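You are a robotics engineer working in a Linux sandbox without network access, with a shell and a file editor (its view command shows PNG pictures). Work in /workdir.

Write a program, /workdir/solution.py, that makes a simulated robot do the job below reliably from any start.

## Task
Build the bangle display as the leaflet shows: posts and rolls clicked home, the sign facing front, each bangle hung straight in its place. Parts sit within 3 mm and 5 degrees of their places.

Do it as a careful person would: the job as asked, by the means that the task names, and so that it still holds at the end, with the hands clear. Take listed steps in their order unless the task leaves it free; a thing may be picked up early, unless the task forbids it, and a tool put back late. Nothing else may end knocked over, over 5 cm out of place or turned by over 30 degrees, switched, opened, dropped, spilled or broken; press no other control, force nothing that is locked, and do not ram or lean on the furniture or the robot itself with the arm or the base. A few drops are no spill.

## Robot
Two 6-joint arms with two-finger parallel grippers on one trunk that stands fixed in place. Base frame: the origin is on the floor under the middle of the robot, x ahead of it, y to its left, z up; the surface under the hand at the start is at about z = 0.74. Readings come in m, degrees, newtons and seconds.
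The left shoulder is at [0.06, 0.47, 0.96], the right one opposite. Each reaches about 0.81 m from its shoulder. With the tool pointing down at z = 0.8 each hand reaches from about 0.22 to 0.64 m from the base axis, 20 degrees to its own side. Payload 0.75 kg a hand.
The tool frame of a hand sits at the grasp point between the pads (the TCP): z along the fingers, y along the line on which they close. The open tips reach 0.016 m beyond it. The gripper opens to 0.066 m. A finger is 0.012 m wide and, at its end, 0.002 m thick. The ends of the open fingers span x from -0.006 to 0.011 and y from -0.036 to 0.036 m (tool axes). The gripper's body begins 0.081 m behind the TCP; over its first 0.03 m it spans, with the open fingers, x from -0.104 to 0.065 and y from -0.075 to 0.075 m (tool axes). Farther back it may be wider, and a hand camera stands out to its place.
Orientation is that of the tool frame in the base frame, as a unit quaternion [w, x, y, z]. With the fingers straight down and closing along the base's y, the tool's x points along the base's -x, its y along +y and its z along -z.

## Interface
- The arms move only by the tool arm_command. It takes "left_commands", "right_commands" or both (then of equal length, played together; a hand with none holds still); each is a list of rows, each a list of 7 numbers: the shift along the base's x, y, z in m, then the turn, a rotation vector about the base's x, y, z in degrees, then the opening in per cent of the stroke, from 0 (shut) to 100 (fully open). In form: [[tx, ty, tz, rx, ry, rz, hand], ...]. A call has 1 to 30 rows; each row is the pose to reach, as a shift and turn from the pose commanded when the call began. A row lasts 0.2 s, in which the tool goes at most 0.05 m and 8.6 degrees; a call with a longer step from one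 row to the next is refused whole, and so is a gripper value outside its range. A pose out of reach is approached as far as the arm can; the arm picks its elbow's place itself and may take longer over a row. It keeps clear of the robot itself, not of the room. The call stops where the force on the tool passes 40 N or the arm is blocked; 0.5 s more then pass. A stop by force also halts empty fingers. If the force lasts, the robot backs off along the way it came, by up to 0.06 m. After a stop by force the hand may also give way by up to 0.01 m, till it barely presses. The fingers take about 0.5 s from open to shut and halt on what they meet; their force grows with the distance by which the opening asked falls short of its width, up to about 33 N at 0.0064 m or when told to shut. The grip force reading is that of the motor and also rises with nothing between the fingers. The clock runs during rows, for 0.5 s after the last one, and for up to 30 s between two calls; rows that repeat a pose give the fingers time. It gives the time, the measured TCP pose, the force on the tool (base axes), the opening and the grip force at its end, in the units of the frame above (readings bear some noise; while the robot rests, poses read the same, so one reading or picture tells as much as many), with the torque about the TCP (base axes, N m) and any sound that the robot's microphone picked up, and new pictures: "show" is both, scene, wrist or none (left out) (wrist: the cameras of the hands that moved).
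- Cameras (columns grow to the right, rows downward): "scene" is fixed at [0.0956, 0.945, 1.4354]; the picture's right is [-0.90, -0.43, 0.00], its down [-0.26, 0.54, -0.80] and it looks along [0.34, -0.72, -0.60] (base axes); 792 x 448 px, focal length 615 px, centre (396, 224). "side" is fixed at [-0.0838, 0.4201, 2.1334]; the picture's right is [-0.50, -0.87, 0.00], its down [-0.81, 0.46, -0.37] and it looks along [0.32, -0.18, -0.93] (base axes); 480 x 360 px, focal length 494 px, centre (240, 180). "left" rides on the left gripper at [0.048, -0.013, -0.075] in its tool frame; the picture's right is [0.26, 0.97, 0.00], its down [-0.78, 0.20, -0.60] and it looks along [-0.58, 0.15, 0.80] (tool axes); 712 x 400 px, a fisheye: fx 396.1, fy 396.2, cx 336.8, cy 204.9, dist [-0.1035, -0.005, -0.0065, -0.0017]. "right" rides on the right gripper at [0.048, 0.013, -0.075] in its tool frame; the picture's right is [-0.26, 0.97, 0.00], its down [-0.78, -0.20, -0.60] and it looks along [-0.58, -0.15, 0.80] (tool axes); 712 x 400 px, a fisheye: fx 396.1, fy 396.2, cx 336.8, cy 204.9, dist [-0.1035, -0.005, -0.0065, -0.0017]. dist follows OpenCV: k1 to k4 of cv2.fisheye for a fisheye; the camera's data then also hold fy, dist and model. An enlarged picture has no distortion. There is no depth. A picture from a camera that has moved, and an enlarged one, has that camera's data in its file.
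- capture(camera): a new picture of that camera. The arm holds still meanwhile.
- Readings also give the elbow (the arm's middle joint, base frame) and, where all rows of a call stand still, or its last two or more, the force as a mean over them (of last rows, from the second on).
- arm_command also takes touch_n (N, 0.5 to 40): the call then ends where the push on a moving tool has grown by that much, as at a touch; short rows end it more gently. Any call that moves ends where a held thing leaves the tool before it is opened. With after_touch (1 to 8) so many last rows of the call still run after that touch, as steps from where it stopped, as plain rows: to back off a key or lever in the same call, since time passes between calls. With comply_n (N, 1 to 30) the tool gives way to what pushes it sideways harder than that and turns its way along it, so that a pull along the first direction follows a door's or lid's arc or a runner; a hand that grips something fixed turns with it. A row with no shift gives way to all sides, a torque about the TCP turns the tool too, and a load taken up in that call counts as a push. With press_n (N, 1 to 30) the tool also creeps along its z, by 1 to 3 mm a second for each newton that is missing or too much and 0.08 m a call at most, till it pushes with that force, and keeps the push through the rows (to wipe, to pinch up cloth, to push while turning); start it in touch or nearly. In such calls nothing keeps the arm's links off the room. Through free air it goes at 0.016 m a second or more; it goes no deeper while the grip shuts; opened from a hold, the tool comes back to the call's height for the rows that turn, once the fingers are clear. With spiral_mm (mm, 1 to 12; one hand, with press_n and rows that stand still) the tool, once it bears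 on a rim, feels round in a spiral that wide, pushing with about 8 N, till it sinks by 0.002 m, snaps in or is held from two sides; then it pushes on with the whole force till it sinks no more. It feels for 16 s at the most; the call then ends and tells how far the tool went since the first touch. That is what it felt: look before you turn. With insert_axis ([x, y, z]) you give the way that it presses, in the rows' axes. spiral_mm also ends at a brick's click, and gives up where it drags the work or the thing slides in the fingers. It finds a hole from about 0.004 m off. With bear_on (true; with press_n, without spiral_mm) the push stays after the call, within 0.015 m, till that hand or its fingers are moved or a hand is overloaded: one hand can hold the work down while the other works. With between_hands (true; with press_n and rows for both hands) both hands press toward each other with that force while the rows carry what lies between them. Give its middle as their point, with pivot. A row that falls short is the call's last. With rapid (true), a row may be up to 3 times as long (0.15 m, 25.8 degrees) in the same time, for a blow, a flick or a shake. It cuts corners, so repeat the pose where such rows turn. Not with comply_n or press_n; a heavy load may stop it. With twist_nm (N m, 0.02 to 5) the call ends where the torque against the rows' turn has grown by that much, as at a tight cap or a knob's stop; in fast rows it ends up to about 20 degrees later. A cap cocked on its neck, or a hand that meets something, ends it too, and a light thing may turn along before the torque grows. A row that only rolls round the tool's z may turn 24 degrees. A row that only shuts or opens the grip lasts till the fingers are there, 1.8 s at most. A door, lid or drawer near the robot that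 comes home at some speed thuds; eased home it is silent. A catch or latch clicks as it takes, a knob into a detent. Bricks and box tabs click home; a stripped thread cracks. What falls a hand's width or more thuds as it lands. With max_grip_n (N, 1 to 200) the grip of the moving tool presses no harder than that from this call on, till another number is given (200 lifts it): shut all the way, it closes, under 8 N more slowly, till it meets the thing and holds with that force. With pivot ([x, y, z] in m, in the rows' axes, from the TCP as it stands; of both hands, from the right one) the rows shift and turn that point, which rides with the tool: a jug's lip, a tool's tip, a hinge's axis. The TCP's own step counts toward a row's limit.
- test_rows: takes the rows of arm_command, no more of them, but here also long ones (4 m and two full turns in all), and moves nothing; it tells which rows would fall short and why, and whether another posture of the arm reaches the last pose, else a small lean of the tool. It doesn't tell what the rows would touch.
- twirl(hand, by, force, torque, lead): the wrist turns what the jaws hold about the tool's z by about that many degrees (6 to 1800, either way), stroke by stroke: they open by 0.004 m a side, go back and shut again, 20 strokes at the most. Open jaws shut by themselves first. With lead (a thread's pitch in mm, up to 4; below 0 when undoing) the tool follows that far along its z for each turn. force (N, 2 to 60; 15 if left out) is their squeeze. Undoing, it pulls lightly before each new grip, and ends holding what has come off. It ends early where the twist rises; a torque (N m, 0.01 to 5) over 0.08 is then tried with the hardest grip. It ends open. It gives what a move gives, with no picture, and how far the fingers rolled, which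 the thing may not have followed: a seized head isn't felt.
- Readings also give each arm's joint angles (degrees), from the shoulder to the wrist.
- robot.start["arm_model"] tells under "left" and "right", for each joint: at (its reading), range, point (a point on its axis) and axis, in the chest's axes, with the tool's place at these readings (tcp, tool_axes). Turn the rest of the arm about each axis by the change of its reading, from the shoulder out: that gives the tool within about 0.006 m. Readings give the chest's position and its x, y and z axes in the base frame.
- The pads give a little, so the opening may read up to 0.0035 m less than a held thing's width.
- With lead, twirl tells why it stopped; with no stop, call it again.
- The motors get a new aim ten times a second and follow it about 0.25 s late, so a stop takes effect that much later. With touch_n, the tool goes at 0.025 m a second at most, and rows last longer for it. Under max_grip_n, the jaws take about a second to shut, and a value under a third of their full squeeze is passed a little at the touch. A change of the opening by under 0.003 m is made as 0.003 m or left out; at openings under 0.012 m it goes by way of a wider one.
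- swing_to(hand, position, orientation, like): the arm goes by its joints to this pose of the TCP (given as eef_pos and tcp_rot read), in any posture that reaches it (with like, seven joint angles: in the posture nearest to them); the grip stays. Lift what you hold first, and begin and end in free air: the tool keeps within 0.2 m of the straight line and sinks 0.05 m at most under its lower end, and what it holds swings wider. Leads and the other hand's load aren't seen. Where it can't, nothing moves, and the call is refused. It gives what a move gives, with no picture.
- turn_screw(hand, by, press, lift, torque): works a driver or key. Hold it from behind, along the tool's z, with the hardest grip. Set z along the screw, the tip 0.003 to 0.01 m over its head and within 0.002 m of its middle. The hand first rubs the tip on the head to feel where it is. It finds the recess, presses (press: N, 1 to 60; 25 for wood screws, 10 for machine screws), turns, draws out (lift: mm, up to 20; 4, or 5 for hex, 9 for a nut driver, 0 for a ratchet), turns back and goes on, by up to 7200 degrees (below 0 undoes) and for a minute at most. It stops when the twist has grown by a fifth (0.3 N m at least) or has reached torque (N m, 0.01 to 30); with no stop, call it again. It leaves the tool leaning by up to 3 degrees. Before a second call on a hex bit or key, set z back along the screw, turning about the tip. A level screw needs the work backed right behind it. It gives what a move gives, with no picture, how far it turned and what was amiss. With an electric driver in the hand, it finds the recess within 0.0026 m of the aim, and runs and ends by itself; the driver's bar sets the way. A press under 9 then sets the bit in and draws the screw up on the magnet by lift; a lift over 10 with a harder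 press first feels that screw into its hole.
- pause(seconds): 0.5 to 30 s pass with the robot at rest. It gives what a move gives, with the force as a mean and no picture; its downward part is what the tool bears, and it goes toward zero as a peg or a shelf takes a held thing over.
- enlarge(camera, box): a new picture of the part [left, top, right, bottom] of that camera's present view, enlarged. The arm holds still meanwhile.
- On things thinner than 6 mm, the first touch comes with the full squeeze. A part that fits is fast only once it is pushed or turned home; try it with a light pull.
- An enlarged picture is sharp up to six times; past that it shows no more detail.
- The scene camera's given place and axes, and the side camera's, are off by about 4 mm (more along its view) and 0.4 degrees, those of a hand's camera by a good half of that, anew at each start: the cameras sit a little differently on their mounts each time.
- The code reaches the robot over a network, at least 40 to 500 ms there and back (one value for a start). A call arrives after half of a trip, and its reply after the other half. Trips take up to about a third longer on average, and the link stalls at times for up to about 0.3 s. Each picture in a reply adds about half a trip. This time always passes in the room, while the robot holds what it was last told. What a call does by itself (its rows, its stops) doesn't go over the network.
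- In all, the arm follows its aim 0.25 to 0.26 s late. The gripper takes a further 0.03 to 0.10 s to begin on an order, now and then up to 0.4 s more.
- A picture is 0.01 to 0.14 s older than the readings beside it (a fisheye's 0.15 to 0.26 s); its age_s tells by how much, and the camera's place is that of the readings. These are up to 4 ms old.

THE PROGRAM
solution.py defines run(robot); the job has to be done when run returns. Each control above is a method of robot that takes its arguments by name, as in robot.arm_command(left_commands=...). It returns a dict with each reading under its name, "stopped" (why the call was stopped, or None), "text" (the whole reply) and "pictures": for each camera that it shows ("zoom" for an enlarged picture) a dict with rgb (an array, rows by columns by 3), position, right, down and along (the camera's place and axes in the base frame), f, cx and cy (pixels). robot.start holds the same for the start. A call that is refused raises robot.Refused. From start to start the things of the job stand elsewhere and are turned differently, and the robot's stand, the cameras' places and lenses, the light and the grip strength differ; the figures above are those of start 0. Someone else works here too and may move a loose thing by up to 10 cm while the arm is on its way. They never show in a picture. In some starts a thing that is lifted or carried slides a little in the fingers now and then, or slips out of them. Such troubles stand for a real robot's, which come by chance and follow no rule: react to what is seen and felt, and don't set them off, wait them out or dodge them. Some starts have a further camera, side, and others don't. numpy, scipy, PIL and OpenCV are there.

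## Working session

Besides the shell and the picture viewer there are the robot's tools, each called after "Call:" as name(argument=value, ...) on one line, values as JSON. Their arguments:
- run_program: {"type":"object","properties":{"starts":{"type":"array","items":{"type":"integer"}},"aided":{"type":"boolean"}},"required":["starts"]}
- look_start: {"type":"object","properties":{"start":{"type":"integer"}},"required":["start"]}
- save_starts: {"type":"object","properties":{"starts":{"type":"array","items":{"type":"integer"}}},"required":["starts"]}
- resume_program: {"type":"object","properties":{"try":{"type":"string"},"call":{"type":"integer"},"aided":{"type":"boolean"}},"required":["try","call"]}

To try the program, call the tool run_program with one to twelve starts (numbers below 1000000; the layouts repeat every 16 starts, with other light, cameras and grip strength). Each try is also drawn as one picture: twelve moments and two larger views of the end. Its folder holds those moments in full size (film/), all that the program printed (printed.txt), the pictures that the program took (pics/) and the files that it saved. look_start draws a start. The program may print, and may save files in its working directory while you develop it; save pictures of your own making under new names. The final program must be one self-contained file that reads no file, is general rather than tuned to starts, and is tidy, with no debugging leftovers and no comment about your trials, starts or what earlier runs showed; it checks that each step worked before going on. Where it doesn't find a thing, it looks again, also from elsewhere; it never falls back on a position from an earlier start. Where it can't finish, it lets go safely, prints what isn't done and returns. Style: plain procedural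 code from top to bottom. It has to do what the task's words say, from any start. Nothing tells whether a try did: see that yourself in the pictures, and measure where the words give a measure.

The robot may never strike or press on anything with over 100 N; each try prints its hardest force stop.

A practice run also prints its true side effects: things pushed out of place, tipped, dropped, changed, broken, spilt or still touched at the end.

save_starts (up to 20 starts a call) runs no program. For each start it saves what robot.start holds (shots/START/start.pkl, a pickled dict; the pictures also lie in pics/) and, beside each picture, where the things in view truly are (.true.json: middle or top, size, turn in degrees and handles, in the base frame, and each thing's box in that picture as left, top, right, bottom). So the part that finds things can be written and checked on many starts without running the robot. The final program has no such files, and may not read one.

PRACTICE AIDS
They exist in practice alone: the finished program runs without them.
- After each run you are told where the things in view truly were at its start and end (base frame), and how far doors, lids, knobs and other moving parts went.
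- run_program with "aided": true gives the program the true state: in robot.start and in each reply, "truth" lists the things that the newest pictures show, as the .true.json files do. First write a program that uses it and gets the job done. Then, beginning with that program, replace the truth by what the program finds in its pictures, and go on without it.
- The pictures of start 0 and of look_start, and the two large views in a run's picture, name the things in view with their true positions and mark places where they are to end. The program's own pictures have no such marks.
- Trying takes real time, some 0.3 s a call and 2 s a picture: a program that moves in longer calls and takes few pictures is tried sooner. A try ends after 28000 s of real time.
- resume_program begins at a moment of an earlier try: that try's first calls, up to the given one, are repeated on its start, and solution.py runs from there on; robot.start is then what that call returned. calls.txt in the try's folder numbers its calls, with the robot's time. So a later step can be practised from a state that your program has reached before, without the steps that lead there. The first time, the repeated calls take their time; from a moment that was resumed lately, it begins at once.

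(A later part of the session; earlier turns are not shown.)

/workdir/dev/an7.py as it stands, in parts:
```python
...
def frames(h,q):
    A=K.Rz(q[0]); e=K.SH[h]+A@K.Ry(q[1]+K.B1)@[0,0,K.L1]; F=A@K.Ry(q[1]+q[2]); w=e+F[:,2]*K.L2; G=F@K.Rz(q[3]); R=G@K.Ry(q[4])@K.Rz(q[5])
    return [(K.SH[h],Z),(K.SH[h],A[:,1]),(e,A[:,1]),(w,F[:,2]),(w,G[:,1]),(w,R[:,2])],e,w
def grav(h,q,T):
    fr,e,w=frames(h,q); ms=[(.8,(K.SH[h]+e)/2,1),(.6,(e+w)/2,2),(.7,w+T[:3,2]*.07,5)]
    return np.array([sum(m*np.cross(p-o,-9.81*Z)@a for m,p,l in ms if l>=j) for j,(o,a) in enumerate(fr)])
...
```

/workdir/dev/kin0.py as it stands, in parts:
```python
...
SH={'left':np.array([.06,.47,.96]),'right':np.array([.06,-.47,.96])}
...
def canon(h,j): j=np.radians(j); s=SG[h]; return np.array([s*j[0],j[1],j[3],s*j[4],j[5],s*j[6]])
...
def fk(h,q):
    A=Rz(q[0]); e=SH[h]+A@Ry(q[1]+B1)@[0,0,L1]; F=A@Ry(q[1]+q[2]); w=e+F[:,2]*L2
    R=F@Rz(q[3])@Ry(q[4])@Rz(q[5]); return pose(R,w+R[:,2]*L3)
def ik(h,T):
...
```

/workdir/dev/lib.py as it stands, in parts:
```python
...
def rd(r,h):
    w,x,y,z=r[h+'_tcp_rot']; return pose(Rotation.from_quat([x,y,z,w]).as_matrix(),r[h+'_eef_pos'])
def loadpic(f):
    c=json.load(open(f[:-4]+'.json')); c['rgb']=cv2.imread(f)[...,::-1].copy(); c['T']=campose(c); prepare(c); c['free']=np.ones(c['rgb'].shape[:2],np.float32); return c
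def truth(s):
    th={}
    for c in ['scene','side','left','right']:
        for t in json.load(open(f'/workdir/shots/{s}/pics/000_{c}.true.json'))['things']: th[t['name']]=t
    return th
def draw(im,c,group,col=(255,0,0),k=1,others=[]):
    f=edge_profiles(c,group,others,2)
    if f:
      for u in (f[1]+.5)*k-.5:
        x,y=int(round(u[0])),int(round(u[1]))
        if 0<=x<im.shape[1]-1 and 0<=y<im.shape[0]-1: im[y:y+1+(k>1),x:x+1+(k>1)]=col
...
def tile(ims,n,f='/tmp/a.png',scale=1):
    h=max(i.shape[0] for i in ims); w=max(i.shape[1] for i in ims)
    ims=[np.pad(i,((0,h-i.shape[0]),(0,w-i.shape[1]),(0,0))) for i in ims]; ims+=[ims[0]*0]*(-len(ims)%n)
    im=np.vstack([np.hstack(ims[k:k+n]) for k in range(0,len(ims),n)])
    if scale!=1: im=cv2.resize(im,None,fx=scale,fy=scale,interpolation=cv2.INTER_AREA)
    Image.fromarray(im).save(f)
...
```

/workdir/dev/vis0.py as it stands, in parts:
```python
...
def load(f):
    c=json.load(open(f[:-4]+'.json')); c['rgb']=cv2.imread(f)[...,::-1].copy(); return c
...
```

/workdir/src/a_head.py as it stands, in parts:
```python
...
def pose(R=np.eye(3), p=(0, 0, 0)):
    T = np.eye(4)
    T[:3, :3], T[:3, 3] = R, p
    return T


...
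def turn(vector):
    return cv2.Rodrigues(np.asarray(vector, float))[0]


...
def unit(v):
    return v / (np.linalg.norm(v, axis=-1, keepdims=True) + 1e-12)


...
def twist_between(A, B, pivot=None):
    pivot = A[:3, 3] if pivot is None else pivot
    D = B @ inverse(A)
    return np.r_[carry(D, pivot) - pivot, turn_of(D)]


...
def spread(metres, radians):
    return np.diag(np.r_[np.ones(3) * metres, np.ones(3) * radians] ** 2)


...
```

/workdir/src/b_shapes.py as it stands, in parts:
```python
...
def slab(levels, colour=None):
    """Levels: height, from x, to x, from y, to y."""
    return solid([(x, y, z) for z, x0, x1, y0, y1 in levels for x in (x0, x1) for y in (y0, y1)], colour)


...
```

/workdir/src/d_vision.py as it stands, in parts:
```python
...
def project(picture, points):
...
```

View /tmp/a.png

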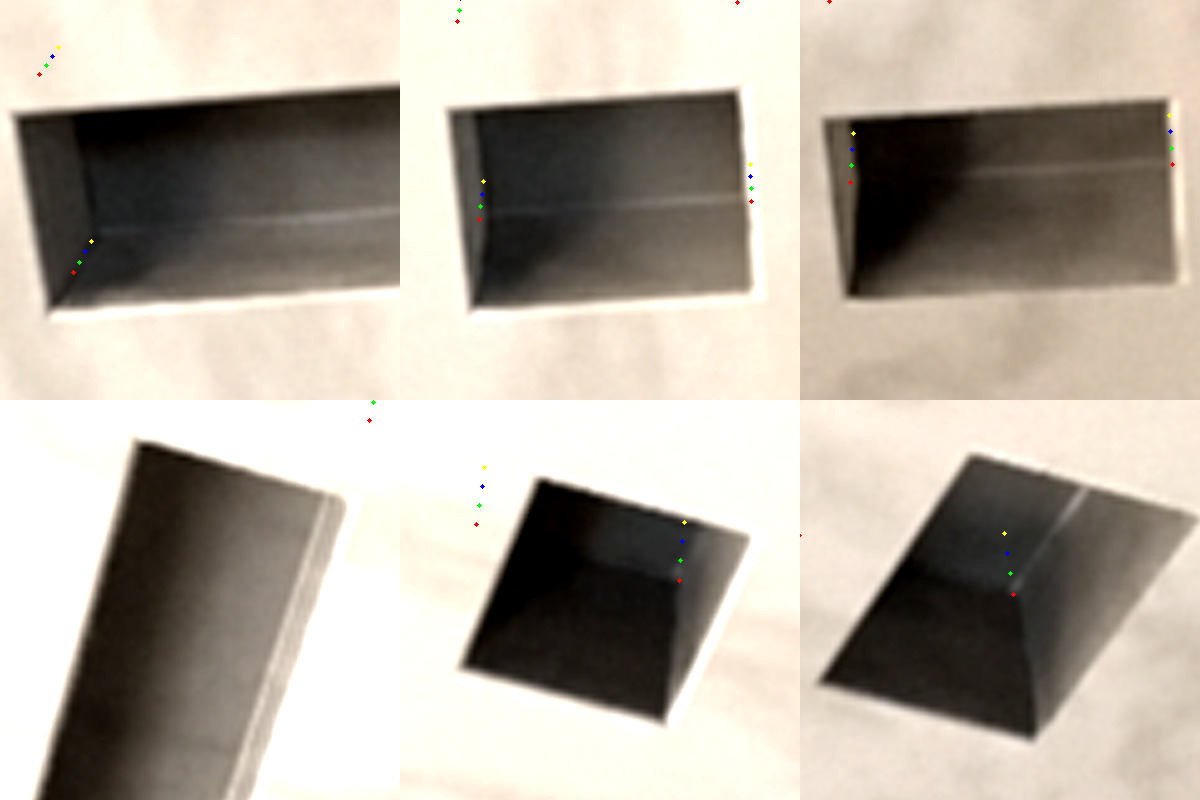

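```bash
cd /workdir && cat > dev/an14.py <<'E'
src=open('dev/an7.py').read().split('for s in [3,4]')[0]; exec(src)
rows=[]
for f in ['runs/007_start2','runs/007_start4','runs/008_start8','runs/006_start2','runs/005_start3','runs/005_start4']:
    L=pickle.load(open(f+'/log.pkl','rb')); prev={}
    for e in L:
        n,kw,r=e[:3]
        if n=='swing_to': h=kw['hand']; w,x,y,z=kw['orientation']; C=pose(Rotation.from_quat([x,y,z,w]).as_matrix(),kw['position'])
        elif n=='arm_command' and len(e)>3: h='left' if 'left_commands' in kw else 'right'; C=e[3][h]
        else: continue
        q=K.canon(h,r[h+'_joint angles']); qs=K.ik(h,C)
        if not qs: continue
        qc=min(qs,key=lambda v:abs(v-q).sum()); T=rd(r,h); fr,el,w=frames(h,q); p=T[:3,3]
        J=np.array([np.r_[np.cross(a,p-o),a] for o,a in fr]).T
        tau=J.T@np.r_[r[h+'_contact_force'],r[h+'_ft_torque']]
        rows.append((f,h,n,q,qc,tau,grav(h,q,T),np.sign(qc-prev.get(h,qc))*(abs(qc-prev.get(h,qc))>2*DEG))); prev[h]=qc
for f in sorted(set(r[0] for r in rows)):
  for h in ['left','right']:
    R=[r for r in rows if r[0]==f and r[1]==h and abs(r[3][4])>.2]
    if len(R)<8: continue
    d=np.degrees([r[3]-r[4] for r in R]); tau=np.array([r[5] for r in R]); g=np.array([r[6] for r in R]); s=np.array([r[7] for r in R]); print(f,h,len(R))
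    for j in range(6):
        use=[tau[:,j]]+([g[:,j]] if j in(1,2,3,4) else [])
        A=np.array(use).T; x=np.linalg.lstsq(A,d[:,j],rcond=None)[0]; t=f'   j{j} deg/Nm,deg/g {x} res {np.std(d[:,j]-A@x):.2f} tau sd {tau[:,j].std():.2f}'
        m=s[:,j]!=0
        if m.sum()>5 and '007' not in f:
            A=np.array([s[m,j]]+([g[m,j]] if j in(1,2,3,4) else [])).T; x=np.linalg.lstsq(A,d[m,j],rcond=None)[0]; t+=f' | band,deg/g {x} res {np.std(d[m,j]-A@x):.2f}'
        print(t)
E
python3 dev/an14.py; cat runs/008_start8/calls.txt | head -12
```

```text
runs/005_start3 left 15
   j0 deg/Nm,deg/g [0.22] res 0.22 tau sd 0.54 | band,deg/g [-0.25] res 0.10
   j1 deg/Nm,deg/g [-0.09  0.19] res 0.70 tau sd 0.61 | band,deg/g [-0.71  0.19] res 0.16
   j2 deg/Nm,deg/g [0.28 0.14] res 0.23 tau sd 1.66 | band,deg/g [-0.5   0.17] res 0.18
   j3 deg/Nm,deg/g [-0.24  1.89] res 0.27 tau sd 0.13 | band,deg/g [-0.15  1.29] res 0.26
   j4 deg/Nm,deg/g [-0.06  0.84] res 0.21 tau sd 1.30 | band,deg/g [-0.18  0.28] res 0.18
   j5 deg/Nm,deg/g [4.49] res 0.30 tau sd 0.07 | band,deg/g [-0.35] res 0.29
runs/005_start3 right 15
   j0 deg/Nm,deg/g [0.2] res 0.26 tau sd 0.62 | band,deg/g [-0.28] res 0.11
   j1 deg/Nm,deg/g [0.35 0.12] res 0.58 tau sd 0.54 | band,deg/g [-0.7   0.18] res 0.13
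   j2 deg/Nm,deg/g [0.36 0.16] res 0.21 tau sd 1.41 | band,deg/g [-0.55  0.2 ] res 0.14
   j3 deg/Nm,deg/g [0.41 0.53] res 0.32 tau sd 0.22 | band,deg/g [-0.25  0.5 ] res 0.24
   j4 deg/Nm,deg/g [-0.1   0.79] res 0.28 tau sd 0.97 | band,deg/g [-0.23  0.37] res 0.23
   j5 deg/Nm,deg/g [6.01] res 0.26 tau sd 0.05 | band,deg/g [-0.32] res 0.26
runs/005_start4 left 15
   j0 deg/Nm,deg/g [0.17] res 0.28 tau sd 0.66 | band,deg/g [-0.29] res 0.12
   j1 deg/Nm,deg/g [0.13 0.14] res 0.64 tau sd 0.59 | band,deg/g [-0.71  0.19] res 0.16
   j2 deg/Nm,deg/g [0.27 0.15] res 0.22 tau sd 1.54 | band,deg/g [-0.46  0.18] res 0.19
   j3 deg/Nm,deg/g [0.02 2.01] res 0.23 tau sd 0.13 | band,deg/g [-0.11  1.58] res 0.21
   j4 deg/Nm,deg/g [-0.    1.78] res 0.16 tau sd 1.20 | band,deg/g [-0.06  1.59] res 0.16
   j5 deg/Nm,deg/g [3.73] res 0.23 tau sd 0.07 | band,deg/g [-0.29] res 0.17
runs/005_start4 right 15
   j0 deg/Nm,deg/g [0.16] res 0.21 tau sd 0.66 | band,deg/g [-0.21] res 0.10
   j1 deg/Nm,deg/g [0.34 0.14] res 0.74 tau sd 0.66 | band,deg/g [-0.78  0.19] res 0.13
   j2 deg/Nm,deg/g [0.33 0.12] res 0.23 tau sd 1.51 | band,deg/g [-0.5   0.17] res 0.21
   j3 deg/Nm,deg/g [-1.    1.72] res 0.28 tau sd 0.09 | band,deg/g [-0.23  1.55] res 0.24
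   j4 deg/Nm,deg/g [-0.12  1.91] res 0.22 tau sd 1.25 | band,deg/g [-0.22  1.27] res 0.17
   j5 deg/Nm,deg/g [3.68] res 0.26 tau sd 0.09 | band,deg/g [-0.38] res 0.21
runs/006_start2 left 30
   j0 deg/Nm,deg/g [0.12] res 0.17 tau sd 0.50
   j1 deg/Nm,deg/g [0.51 0.16] res 0.33 tau sd 0.56
   j2 deg/Nm,deg/g [0.31 0.16] res 0.23 tau sd 0.86
   j3 deg/Nm,deg/g [0.49 1.17] res 0.18 tau sd 0.23
   j4 deg/Nm,deg/g [-0.04  0.08] res 0.20 tau sd 0.57
   j5 deg/Nm,deg/g [2.87] res 0.26 tau sd 0.05
runs/007_start2 left 86
   j0 deg/Nm,deg/g [-0.02] res 0.18 tau sd 0.33
   j1 deg/Nm,deg/g [0.51 0.18] res 0.25 tau sd 0.78
   j2 deg/Nm,deg/g [0.45 0.15] res 0.26 tau sd 0.62
   j3 deg/Nm,deg/g [1.34 5.63] res 0.78 tau sd 0.08
   j4 deg/Nm,deg/g [-0.13  0.62] res 0.16 tau sd 0.17
   j5 deg/Nm,deg/g [0.38] res 0.77 tau sd 0.04
runs/007_start4 left 86
   j0 deg/Nm,deg/g [0.01] res 0.23 tau sd 0.32
   j1 deg/Nm,deg/g [0.52 0.19] res 0.27 tau sd 0.76
   j2 deg/Nm,deg/g [0.26 0.15] res 0.25 tau sd 0.61
   j3 deg/Nm,deg/g [4.46 6.3 ] res 1.01 tau sd 0.08
   j4 deg/Nm,deg/g [-0.29  1.29] res 0.18 tau sd 0.16
   j5 deg/Nm,deg/g [-1.09] res 1.07 tau sd 0.04
runs/008_start8 left 10
   j0 deg/Nm,deg/g [0.34] res 0.19 tau sd 0.22 | band,deg/g [-0.21] res 0.11
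   j1 deg/Nm,deg/g [-1.11  0.21] res 0.41 tau sd 0.52 | band,deg/g [-0.7   0.18] res 0.19
   j2 deg/Nm,deg/g [0.27 0.17] res 0.08 tau sd 1.82 | band,deg/g [-0.51  0.18] res 0.10
   j3 deg/Nm,deg/g [-0.74  3.19] res 0.07 tau sd 0.15 | band,deg/g [0.03 0.05] res 0.11
   j4 deg/Nm,deg/g [-0.13  0.27] res 0.15 tau sd 1.24 | band,deg/g [-0.2  0.2] res 0.10
   j5 deg/Nm,deg/g [8.16] res 0.21 tau sd 0.05 | band,deg/g [-0.43] res 0.14
runs/008_start8 right 8
   j0 deg/Nm,deg/g [0.71] res 0.22 tau sd 0.22 | band,deg/g [-0.26] res 0.05
   j1 deg/Nm,deg/g [-1.46  0.25] res 0.47 tau sd 0.49 | band,deg/g [-0.79  0.18] res 0.17
   j2 deg/Nm,deg/g [0.29 0.19] res 0.22 tau sd 2.01 | band,deg/g [-0.6   0.21] res 0.18
   j3 deg/Nm,deg/g [0.08 0.2 ] res 0.09 tau sd 0.17
   j4 deg/Nm,deg/g [-0.13 -2.73] res 0.09 tau sd 1.47 | band,deg/g [-0.1   0.76] res 0.13
   j5 deg/Nm,deg/g [6.88] res 0.31 tau sd 0.05 | band,deg/g [-0.39] res 0.16
1 1.8 s swing_to
2 3.5 s swing_to
3 3.8 s enlarge
4 5.9 s swing_to
5 6.2 s enlarge
6 9.1 s swing_to
7 9.4 s enlarge
8 11.8 s swing_to
9 12.0 s enlarge
10 13.8 s swing_to
11 14.1 s enlarge
12 16.3 s swing_to
```

```bash
cd /workdir && ls runs/008_start8/film | head -30; cat > dev/an15.py <<'E'
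src=open('dev/an7.py').read().split('for s in [3,4]')[0]; exec(src)
def grav2(h,q,T,cx):
    fr,e,w=frames(h,q); ms=[(.8,(K.SH[h]+e)/2,1),(.6,(e+w)/2,2),(.7,w+T[:3,2]*.07+T[:3,0]*cx,5)]
    return np.array([sum(m*np.cross(p-o,-9.81*Z)@a for m,p,l in ms if l>=j) for j,(o,a) in enumerate(fr)])
for use,cx in [('jcb',0),('jcbr',0),('jcbg',0),('jcbg',-.01),('jcbg',.01),('jcbt',-.01),('jcbt',0.001),('jcbt',.01),('jcbd',0),('jcbtd',-.01),('jcbgtd',-.01),('jcbgtd',.01),('jcbl',0),('jcbgtdl',-.01),('jcgtdl',-.01),('jcbs',0),('jcbS',0),('jcbgS',0)]:
  o=[]
  for s in [3,4]:
    for h in ['left','right']:
        d=[x for x in D if x[0]==s and x[1]==h]; A=[];b=[];W=[]; qp=None
        for _,_,j,Tt,Ttrue,sh,cov,Tc in d:
            q=K.canon(h,j); fr,e,w=frames(h,q); p=Tt[:3,3]; R=Tt[:3,:3]; g=grav2(h,q,Tt,cx); mv=np.sign(q-qp) if qp is not None else 0*q; qp=q
            J=np.array([np.r_[np.cross(a,p-o),a] for o,a in fr]).T; cols=[];pr=[]
            if 'j' in use: cols+=[J]; pr+=[3*DEG]*6
            if 'c' in use: cols+=[np.r_[R,0*R],np.array([np.r_[np.cross(R[:,i],p-Tc[:3,3]),R[:,i]] for i in range(3)]).T]; pr+=[.002]*3+[.3*DEG]*3
            if 'b' in use: cols+=[np.eye(6)[:,:3]]; pr+=[.02]*3
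            if 'r' in use: cols+=[np.array([np.r_[np.cross(a,p-K.SH[h]),a] for a in (X,Y)]).T]; pr+=[2*DEG]*2
            if 'g' in use: cols+=[(J*g)[:,1:]]; pr+=[.3*DEG,.3*DEG,3*DEG,3*DEG,10*DEG]
            if 't' in use: cols+=[(J*np.tanh(g/.02))[:,3:]]; pr+=[.5*DEG]*3
            if 'd' in use: cols+=[J*mv]; pr+=[.3*DEG]*6
            if 'l' in use: cols+=[np.array([np.r_[unit(v),0,0,0] for v in (e-K.SH[h],w-e)]).T]; pr+=[.003]*2
            if 's' in use: cols+=[J*np.sin(q),J*np.cos(q)]; pr+=[1*DEG]*12
            if 'S' in use: cols+=[J*np.sin(2*q),J*np.cos(2*q)]; pr+=[.5*DEG]*12
            A.append(np.hstack(cols)); b.append(twist_between(Tt,Ttrue)); W.append(np.linalg.inv(cov+spread(.0005,.1*DEG)+J@np.diag((np.array([.05,.05,.05,.2,.2,.2])*DEG)**2)@J.T))
        pr=np.array(pr); H=sum(a.T@w@a for a,w in zip(A,W))+np.diag(1/pr**2); g=sum(a.T@w@v for a,w,v in zip(A,W,b)); x=np.linalg.solve(H,g)
        loo=np.array([v-a@np.linalg.solve(H-a.T@w@a,g-a.T@w@v) for a,w,v in zip(A,W,b)])
        o+=[np.sqrt((loo[:,:3]**2).mean())*1e3,np.sqrt((loo[:,3:]**2).mean())/DEG]
        if use=='jcbgtd' and cx<0: print('     ',x[:6]/DEG,x[12:15]*1e3,'g',x[15:20]/DEG,'t',x[20:23]/DEG,'d',x[23:]/DEG)
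  print(use.ljust(8),cx,np.array(o))
E
python3 dev/an15.py
```

```text
00_0s.png
01_6s.png
02_6s.png
03_12s.png
04_19s.png
05_19s.png
06_26s.png
07_26s.png
08_34s.png
09_41s.png
10_41s.png
11_45s.png
jcb      0 [0.88 0.15 0.93 0.18 1.63 0.5  0.97 0.34]
jcbr     0 [0.89 0.15 0.73 0.14 1.68 0.44 0.9  0.35]
jcbg     0 [0.89 0.15 0.94 0.17 1.61 0.42 0.99 0.36]
jcbg     -0.01 [0.89 0.15 0.94 0.17 1.62 0.43 1.   0.37]
jcbg     0.01 [0.89 0.15 0.94 0.17 1.65 0.43 1.   0.36]
jcbt     -0.01 [0.88 0.15 0.93 0.18 1.72 0.47 0.98 0.34]
jcbt     0.001 [0.88 0.15 0.94 0.17 1.69 0.48 1.   0.35]
jcbt     0.01 [0.88 0.15 0.94 0.18 1.72 0.49 1.   0.35]
jcbd     0 [0.92 0.15 0.97 0.18 1.7  0.4  0.94 0.27]
jcbtd    -0.01 [0.92 0.16 0.97 0.19 1.78 0.39 0.95 0.28]
      [ 0.67  0.27 -0.1  -2.39 -0.35 -1.75] [-0.1   1.4   0.16] g [ 0.01 -0.02  0.2  -0.18 -0.34] t [-0.08  0.02  0.02] d [-0.02  0.02  0.01 -0.02 -0.   -0.01]
      [-0.18  0.66 -0.03 -0.42  1.24 -1.07] [3.43 1.11 2.3 ] g [-0.03  0.13 -0.32 -0.61  0.97] t [ 0.    0.01 -0.08] d [-0.02  0.02  0.01  0.   -0.01 -0.02]
      [-0.86  0.97 -0.35  2.03  1.73 -4.07] [5.96 1.65 0.39] g [-0.09 -0.05  2.66  1.83 -5.18] t [-0.23 -0.06  0.46] d [-0.05  0.01 -0.04 -0.28 -0.03 -0.33]
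      [ 0.85  0.69 -0.21 -1.38  1.64 -1.73] [ 9.26 -0.83  3.75] g [ 0.01 -0.11  0.15  0.18  0.66] t [ 0.   -0.11 -0.05] d [-0.   -0.01 -0.07 -0.23 -0.14 -0.19]
jcbgtd   -0.01 [0.93 0.16 0.99 0.18 1.67 0.37 0.97 0.29]
jcbgtd   0.01 [0.94 0.15 0.99 0.17 1.72 0.36 1.02 0.28]
jcbl     0 [0.89 0.15 0.95 0.18 1.67 0.5  0.99 0.34]
jcbgtdl  -0.01 [0.91 0.16 0.99 0.18 1.71 0.37 0.96 0.29]
jcgtdl   -0.01 [0.89 0.16 1.04 0.18 1.72 0.39 1.2  0.38]
jcbs     0 [0.95 0.16 0.99 0.18 1.62 0.5  1.07 0.35]
jcbS     0 [0.96 0.16 0.99 0.17 1.75 0.49 1.12 0.33]
jcbgS    0 [0.97 0.16 0.94 0.17 1.79 0.49 1.15 0.35]
```

```bash
cd /workdir && cat > dev/an16.py <<'E'
exec(open('dev/lib.py').read())
import importlib.util
sp=importlib.util.spec_from_file_location('k','dev/kin0.py'); K=importlib.util.module_from_spec(sp); sp.loader.exec_module(K)
ims=[]
for s in range(16):
    st=pickle.load(open(f'shots/{s}/start.pkl','rb')); th=truth(s)
    print(s,st['chest position'],[ (K.fk(h,K.canon(h,st[h+'_joint angles']))-rd(st,h))[:3,3].__abs__().max().round(4) for h in('left','right')],list(st['pictures']),[(n,t['centre'],t['size'],t['yaw']) for n,t in th.items() if n in('leaflet',) or 'box' in n or 'calc' in n])
for s,cam in [(0,'scene'),(5,'scene'),(13,'scene'),(0,'left'),(5,'left'),(5,'side')]:
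    t=truth(s)['leaflet']; c=loadpic(f'shots/{s}/pics/000_{cam}.png'); T=pose(turn(Z*(t['yaw']+90)*DEG),np.array(t['centre'])*[1,1,0]+Z*.74)
    im=c['rgb'].copy(); draw(im,c,[([slab([(0,-96.5,-93,-210,210),(265,38,41,-210,210)],'marble')],T)]); ims.append(im)
tile(ims,2)
E
python3 dev/an16.py
```

```text
0 [0.0001, 0.0, 0.96] [np.float64(0.0003), np.float64(0.0002)] ['scene', 'right', 'left', 'side'] [('leaflet', [0.669, 0.408, 0.873], [0.42, 0.193, 0.265], -91.0)]
1 [-0.0001, -0.0001, 0.9601] [np.float64(0.0003), np.float64(0.0005)] ['scene', 'right', 'left', 'side'] []
2 [-0.0, -0.0, 0.96] [np.float64(0.0003), np.float64(0.0003)] ['scene', 'right', 'left', 'side'] []
3 [0.0, -0.0001, 0.96] [np.float64(0.0002), np.float64(0.0007)] ['scene', 'right', 'left', 'side'] []
4 [-0.0, -0.0, 0.9602] [np.float64(0.0002), np.float64(0.0003)] ['scene', 'right', 'left', 'side'] []
5 [0.0001, -0.0002, 0.9599] [np.float64(0.0004), np.float64(0.0003)] ['scene', 'right', 'left', 'side'] [('leaflet', [0.697, 0.309, 0.873], [0.42, 0.193, 0.265], -79.0)]
6 [0.0, -0.0, 0.9598] [np.float64(0.0002), np.float64(0.0006)] ['scene', 'right', 'left', 'side'] []
7 [0.0, -0.0001, 0.96] [np.float64(0.0004), np.float64(0.0003)] ['scene', 'right', 'left', 'side'] []
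8 [0.0, -0.0002, 0.96] [np.float64(0.0003), np.float64(0.0003)] ['scene', 'right', 'left', 'side'] []
9 [0.0001, 0.0, 0.9601] [np.float64(0.0003), np.float64(0.0004)] ['scene', 'right', 'left', 'side'] []
10 [0.0001, -0.0001, 0.9601] [np.float64(0.0001), np.float64(0.0004)] ['scene', 'right', 'left', 'side'] []
11 [-0.0001, -0.0001, 0.9599] [np.float64(0.0002), np.float64(0.0002)] ['scene', 'right', 'left', 'side'] []
12 [0.0, 0.0, 0.9601] [np.float64(0.0004), np.float64(0.0003)] ['scene', 'right', 'left', 'side'] []
13 [-0.0, 0.0, 0.9599] [np.float64(0.0003), np.float64(0.0004)] ['scene', 'right', 'left', 'side'] [('leaflet', [0.755, 0.383, 0.873], [0.42, 0.193, 0.265], -94.0)]
14 [0.0, -0.0001, 0.96] [np.float64(0.0003), np.float64(0.0002)] ['scene', 'right', 'left', 'side'] []
15 [-0.0001, 0.0, 0.96] [np.float64(0.0005), np.float64(0.0002)] ['scene', 'right', 'left', 'side'] []
```

View /tmp/a.png

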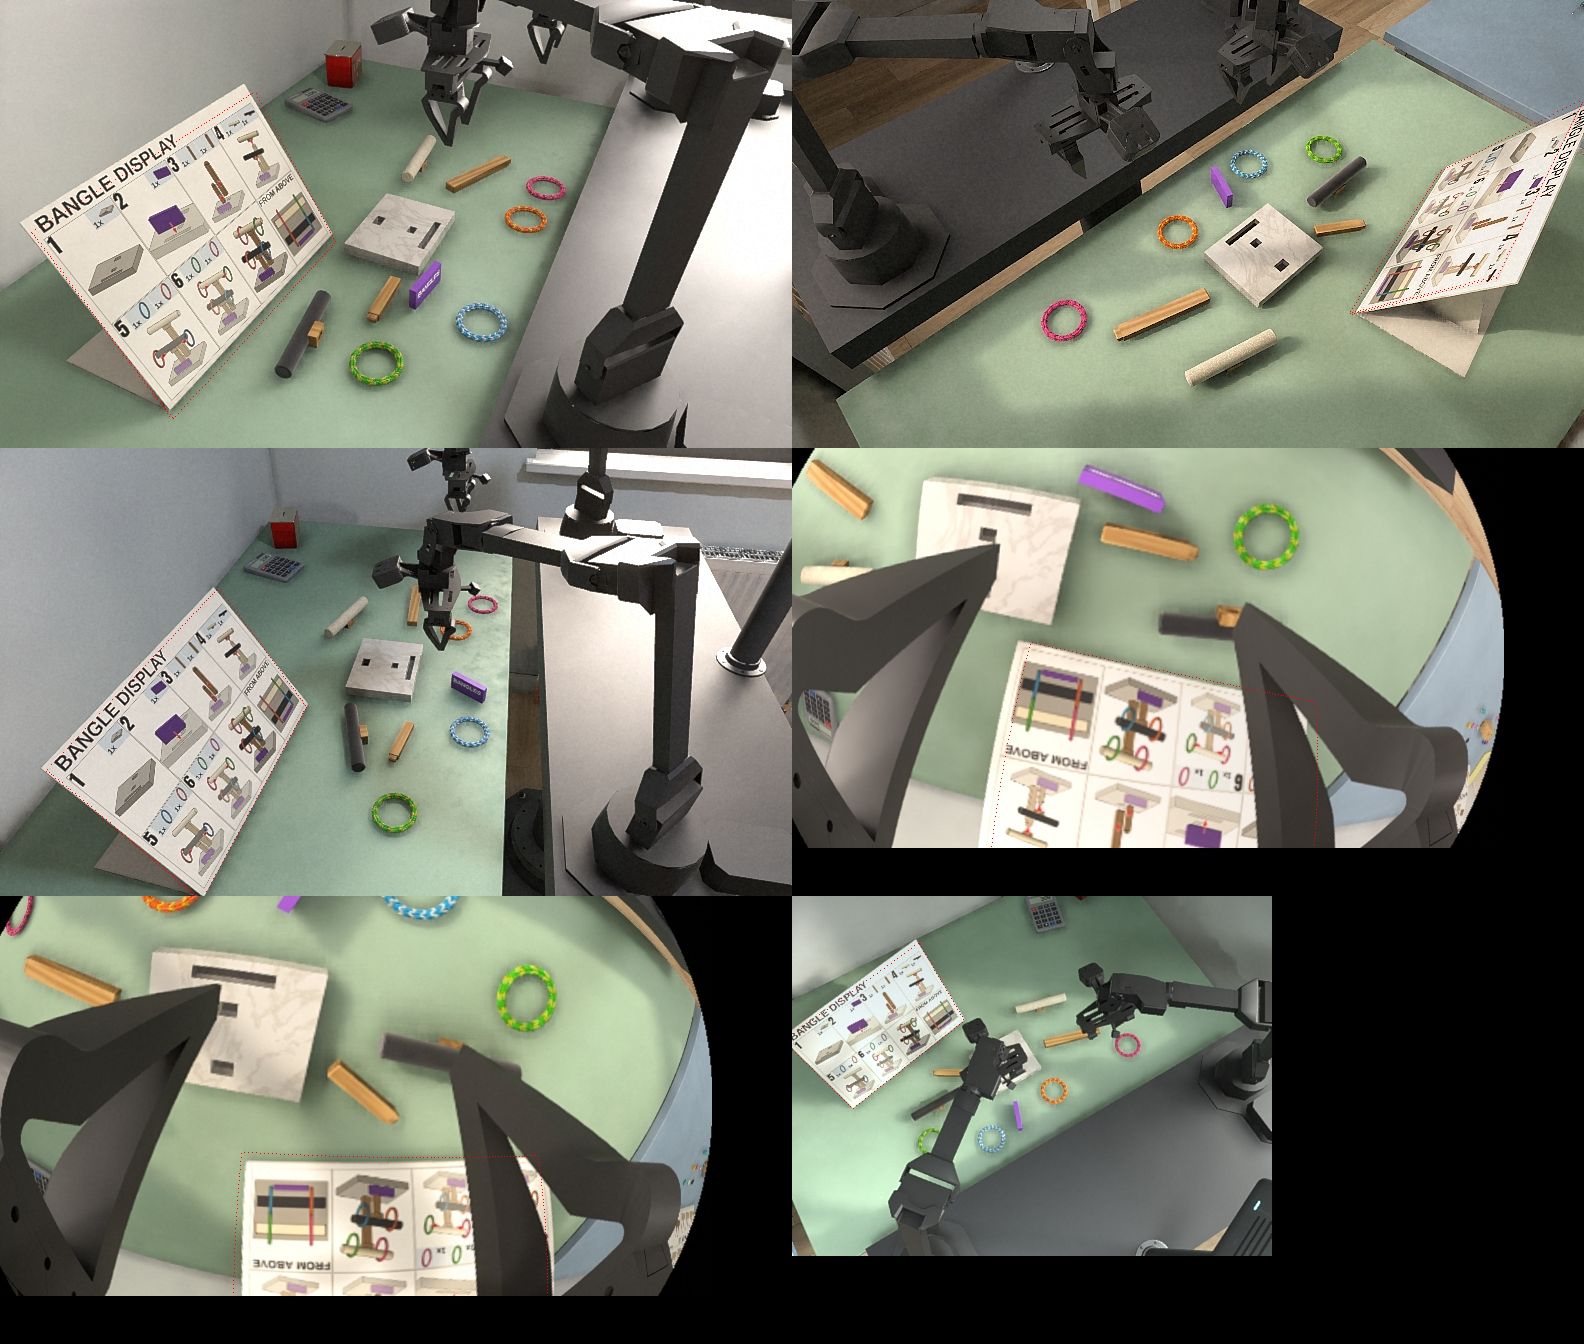

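```bash
cd /workdir && cat > dev/an17.py <<'E'
exec(open('dev/lib.py').read())
ims=[]
for s,cam in [(5,'scene'),(13,'scene')]:
    c=loadpic(f'shots/{s}/pics/000_{cam}.png'); im=(255*(c['rgb']/255)**.6).astype(np.uint8)
    for x,z,col in [(.19,.76,(255,0,0)),(.19,.70,(255,255,0))]:
        for u in project(c,np.c_[np.full(200,x),np.linspace(-.7,.7,200),np.full(200,z)]): cv2.circle(im,tuple(int(v) for v in u),0,col,-1)
    for y in (.47,-.47):
      for z,r in [(.76,.11),(.86,.09),(.96,.06)]:
        a=np.linspace(0,6.28,60)
        for u in project(c,np.c_[.06+r*np.cos(a),y+r*np.sin(a),z+0*a]): cv2.circle(im,tuple(int(v) for v in u),0,(0,255,255),-1)
    ims.append(im)
tile(ims,2)
E
python3 dev/an17.py
```

```text
(no output)
```

View /tmp/a.png

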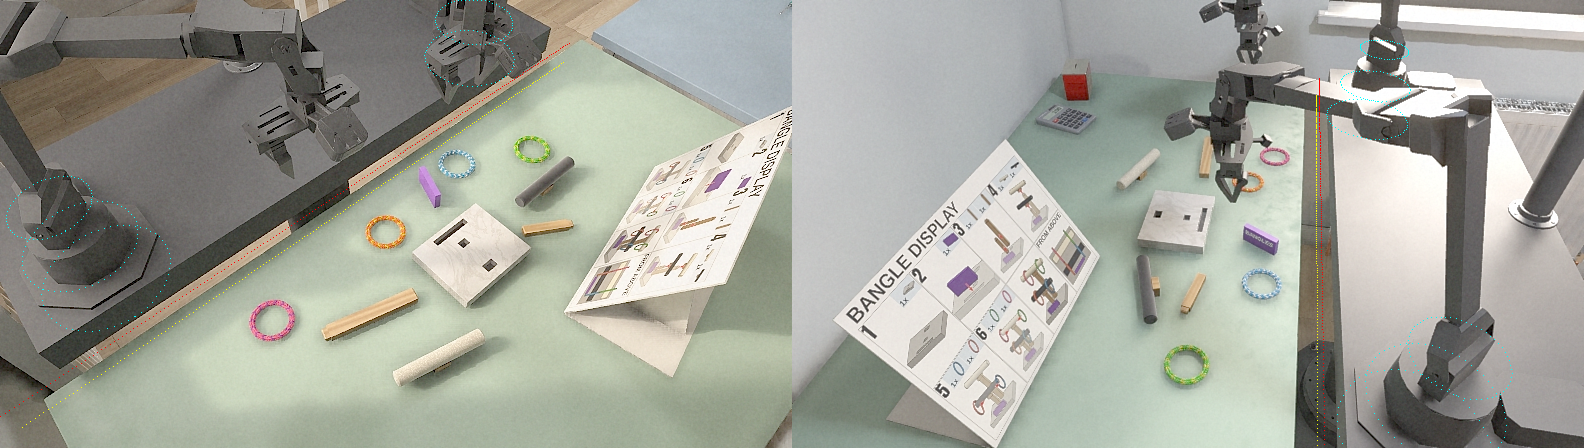

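```bash
cd /workdir && sed -i 's/\[(.19,.76,(255,0,0)),(.19,.70,(255,255,0))\]/[(.18,.833,(255,0,0)),(.18,.783,(255,255,0))]/; s/(.76,.11),(.86,.09),(.96,.06)/(.835,.11),(.9,.075),(.96,.06)/' dev/an17.py && python3 dev/an17.py
```

```text
(no output)
```

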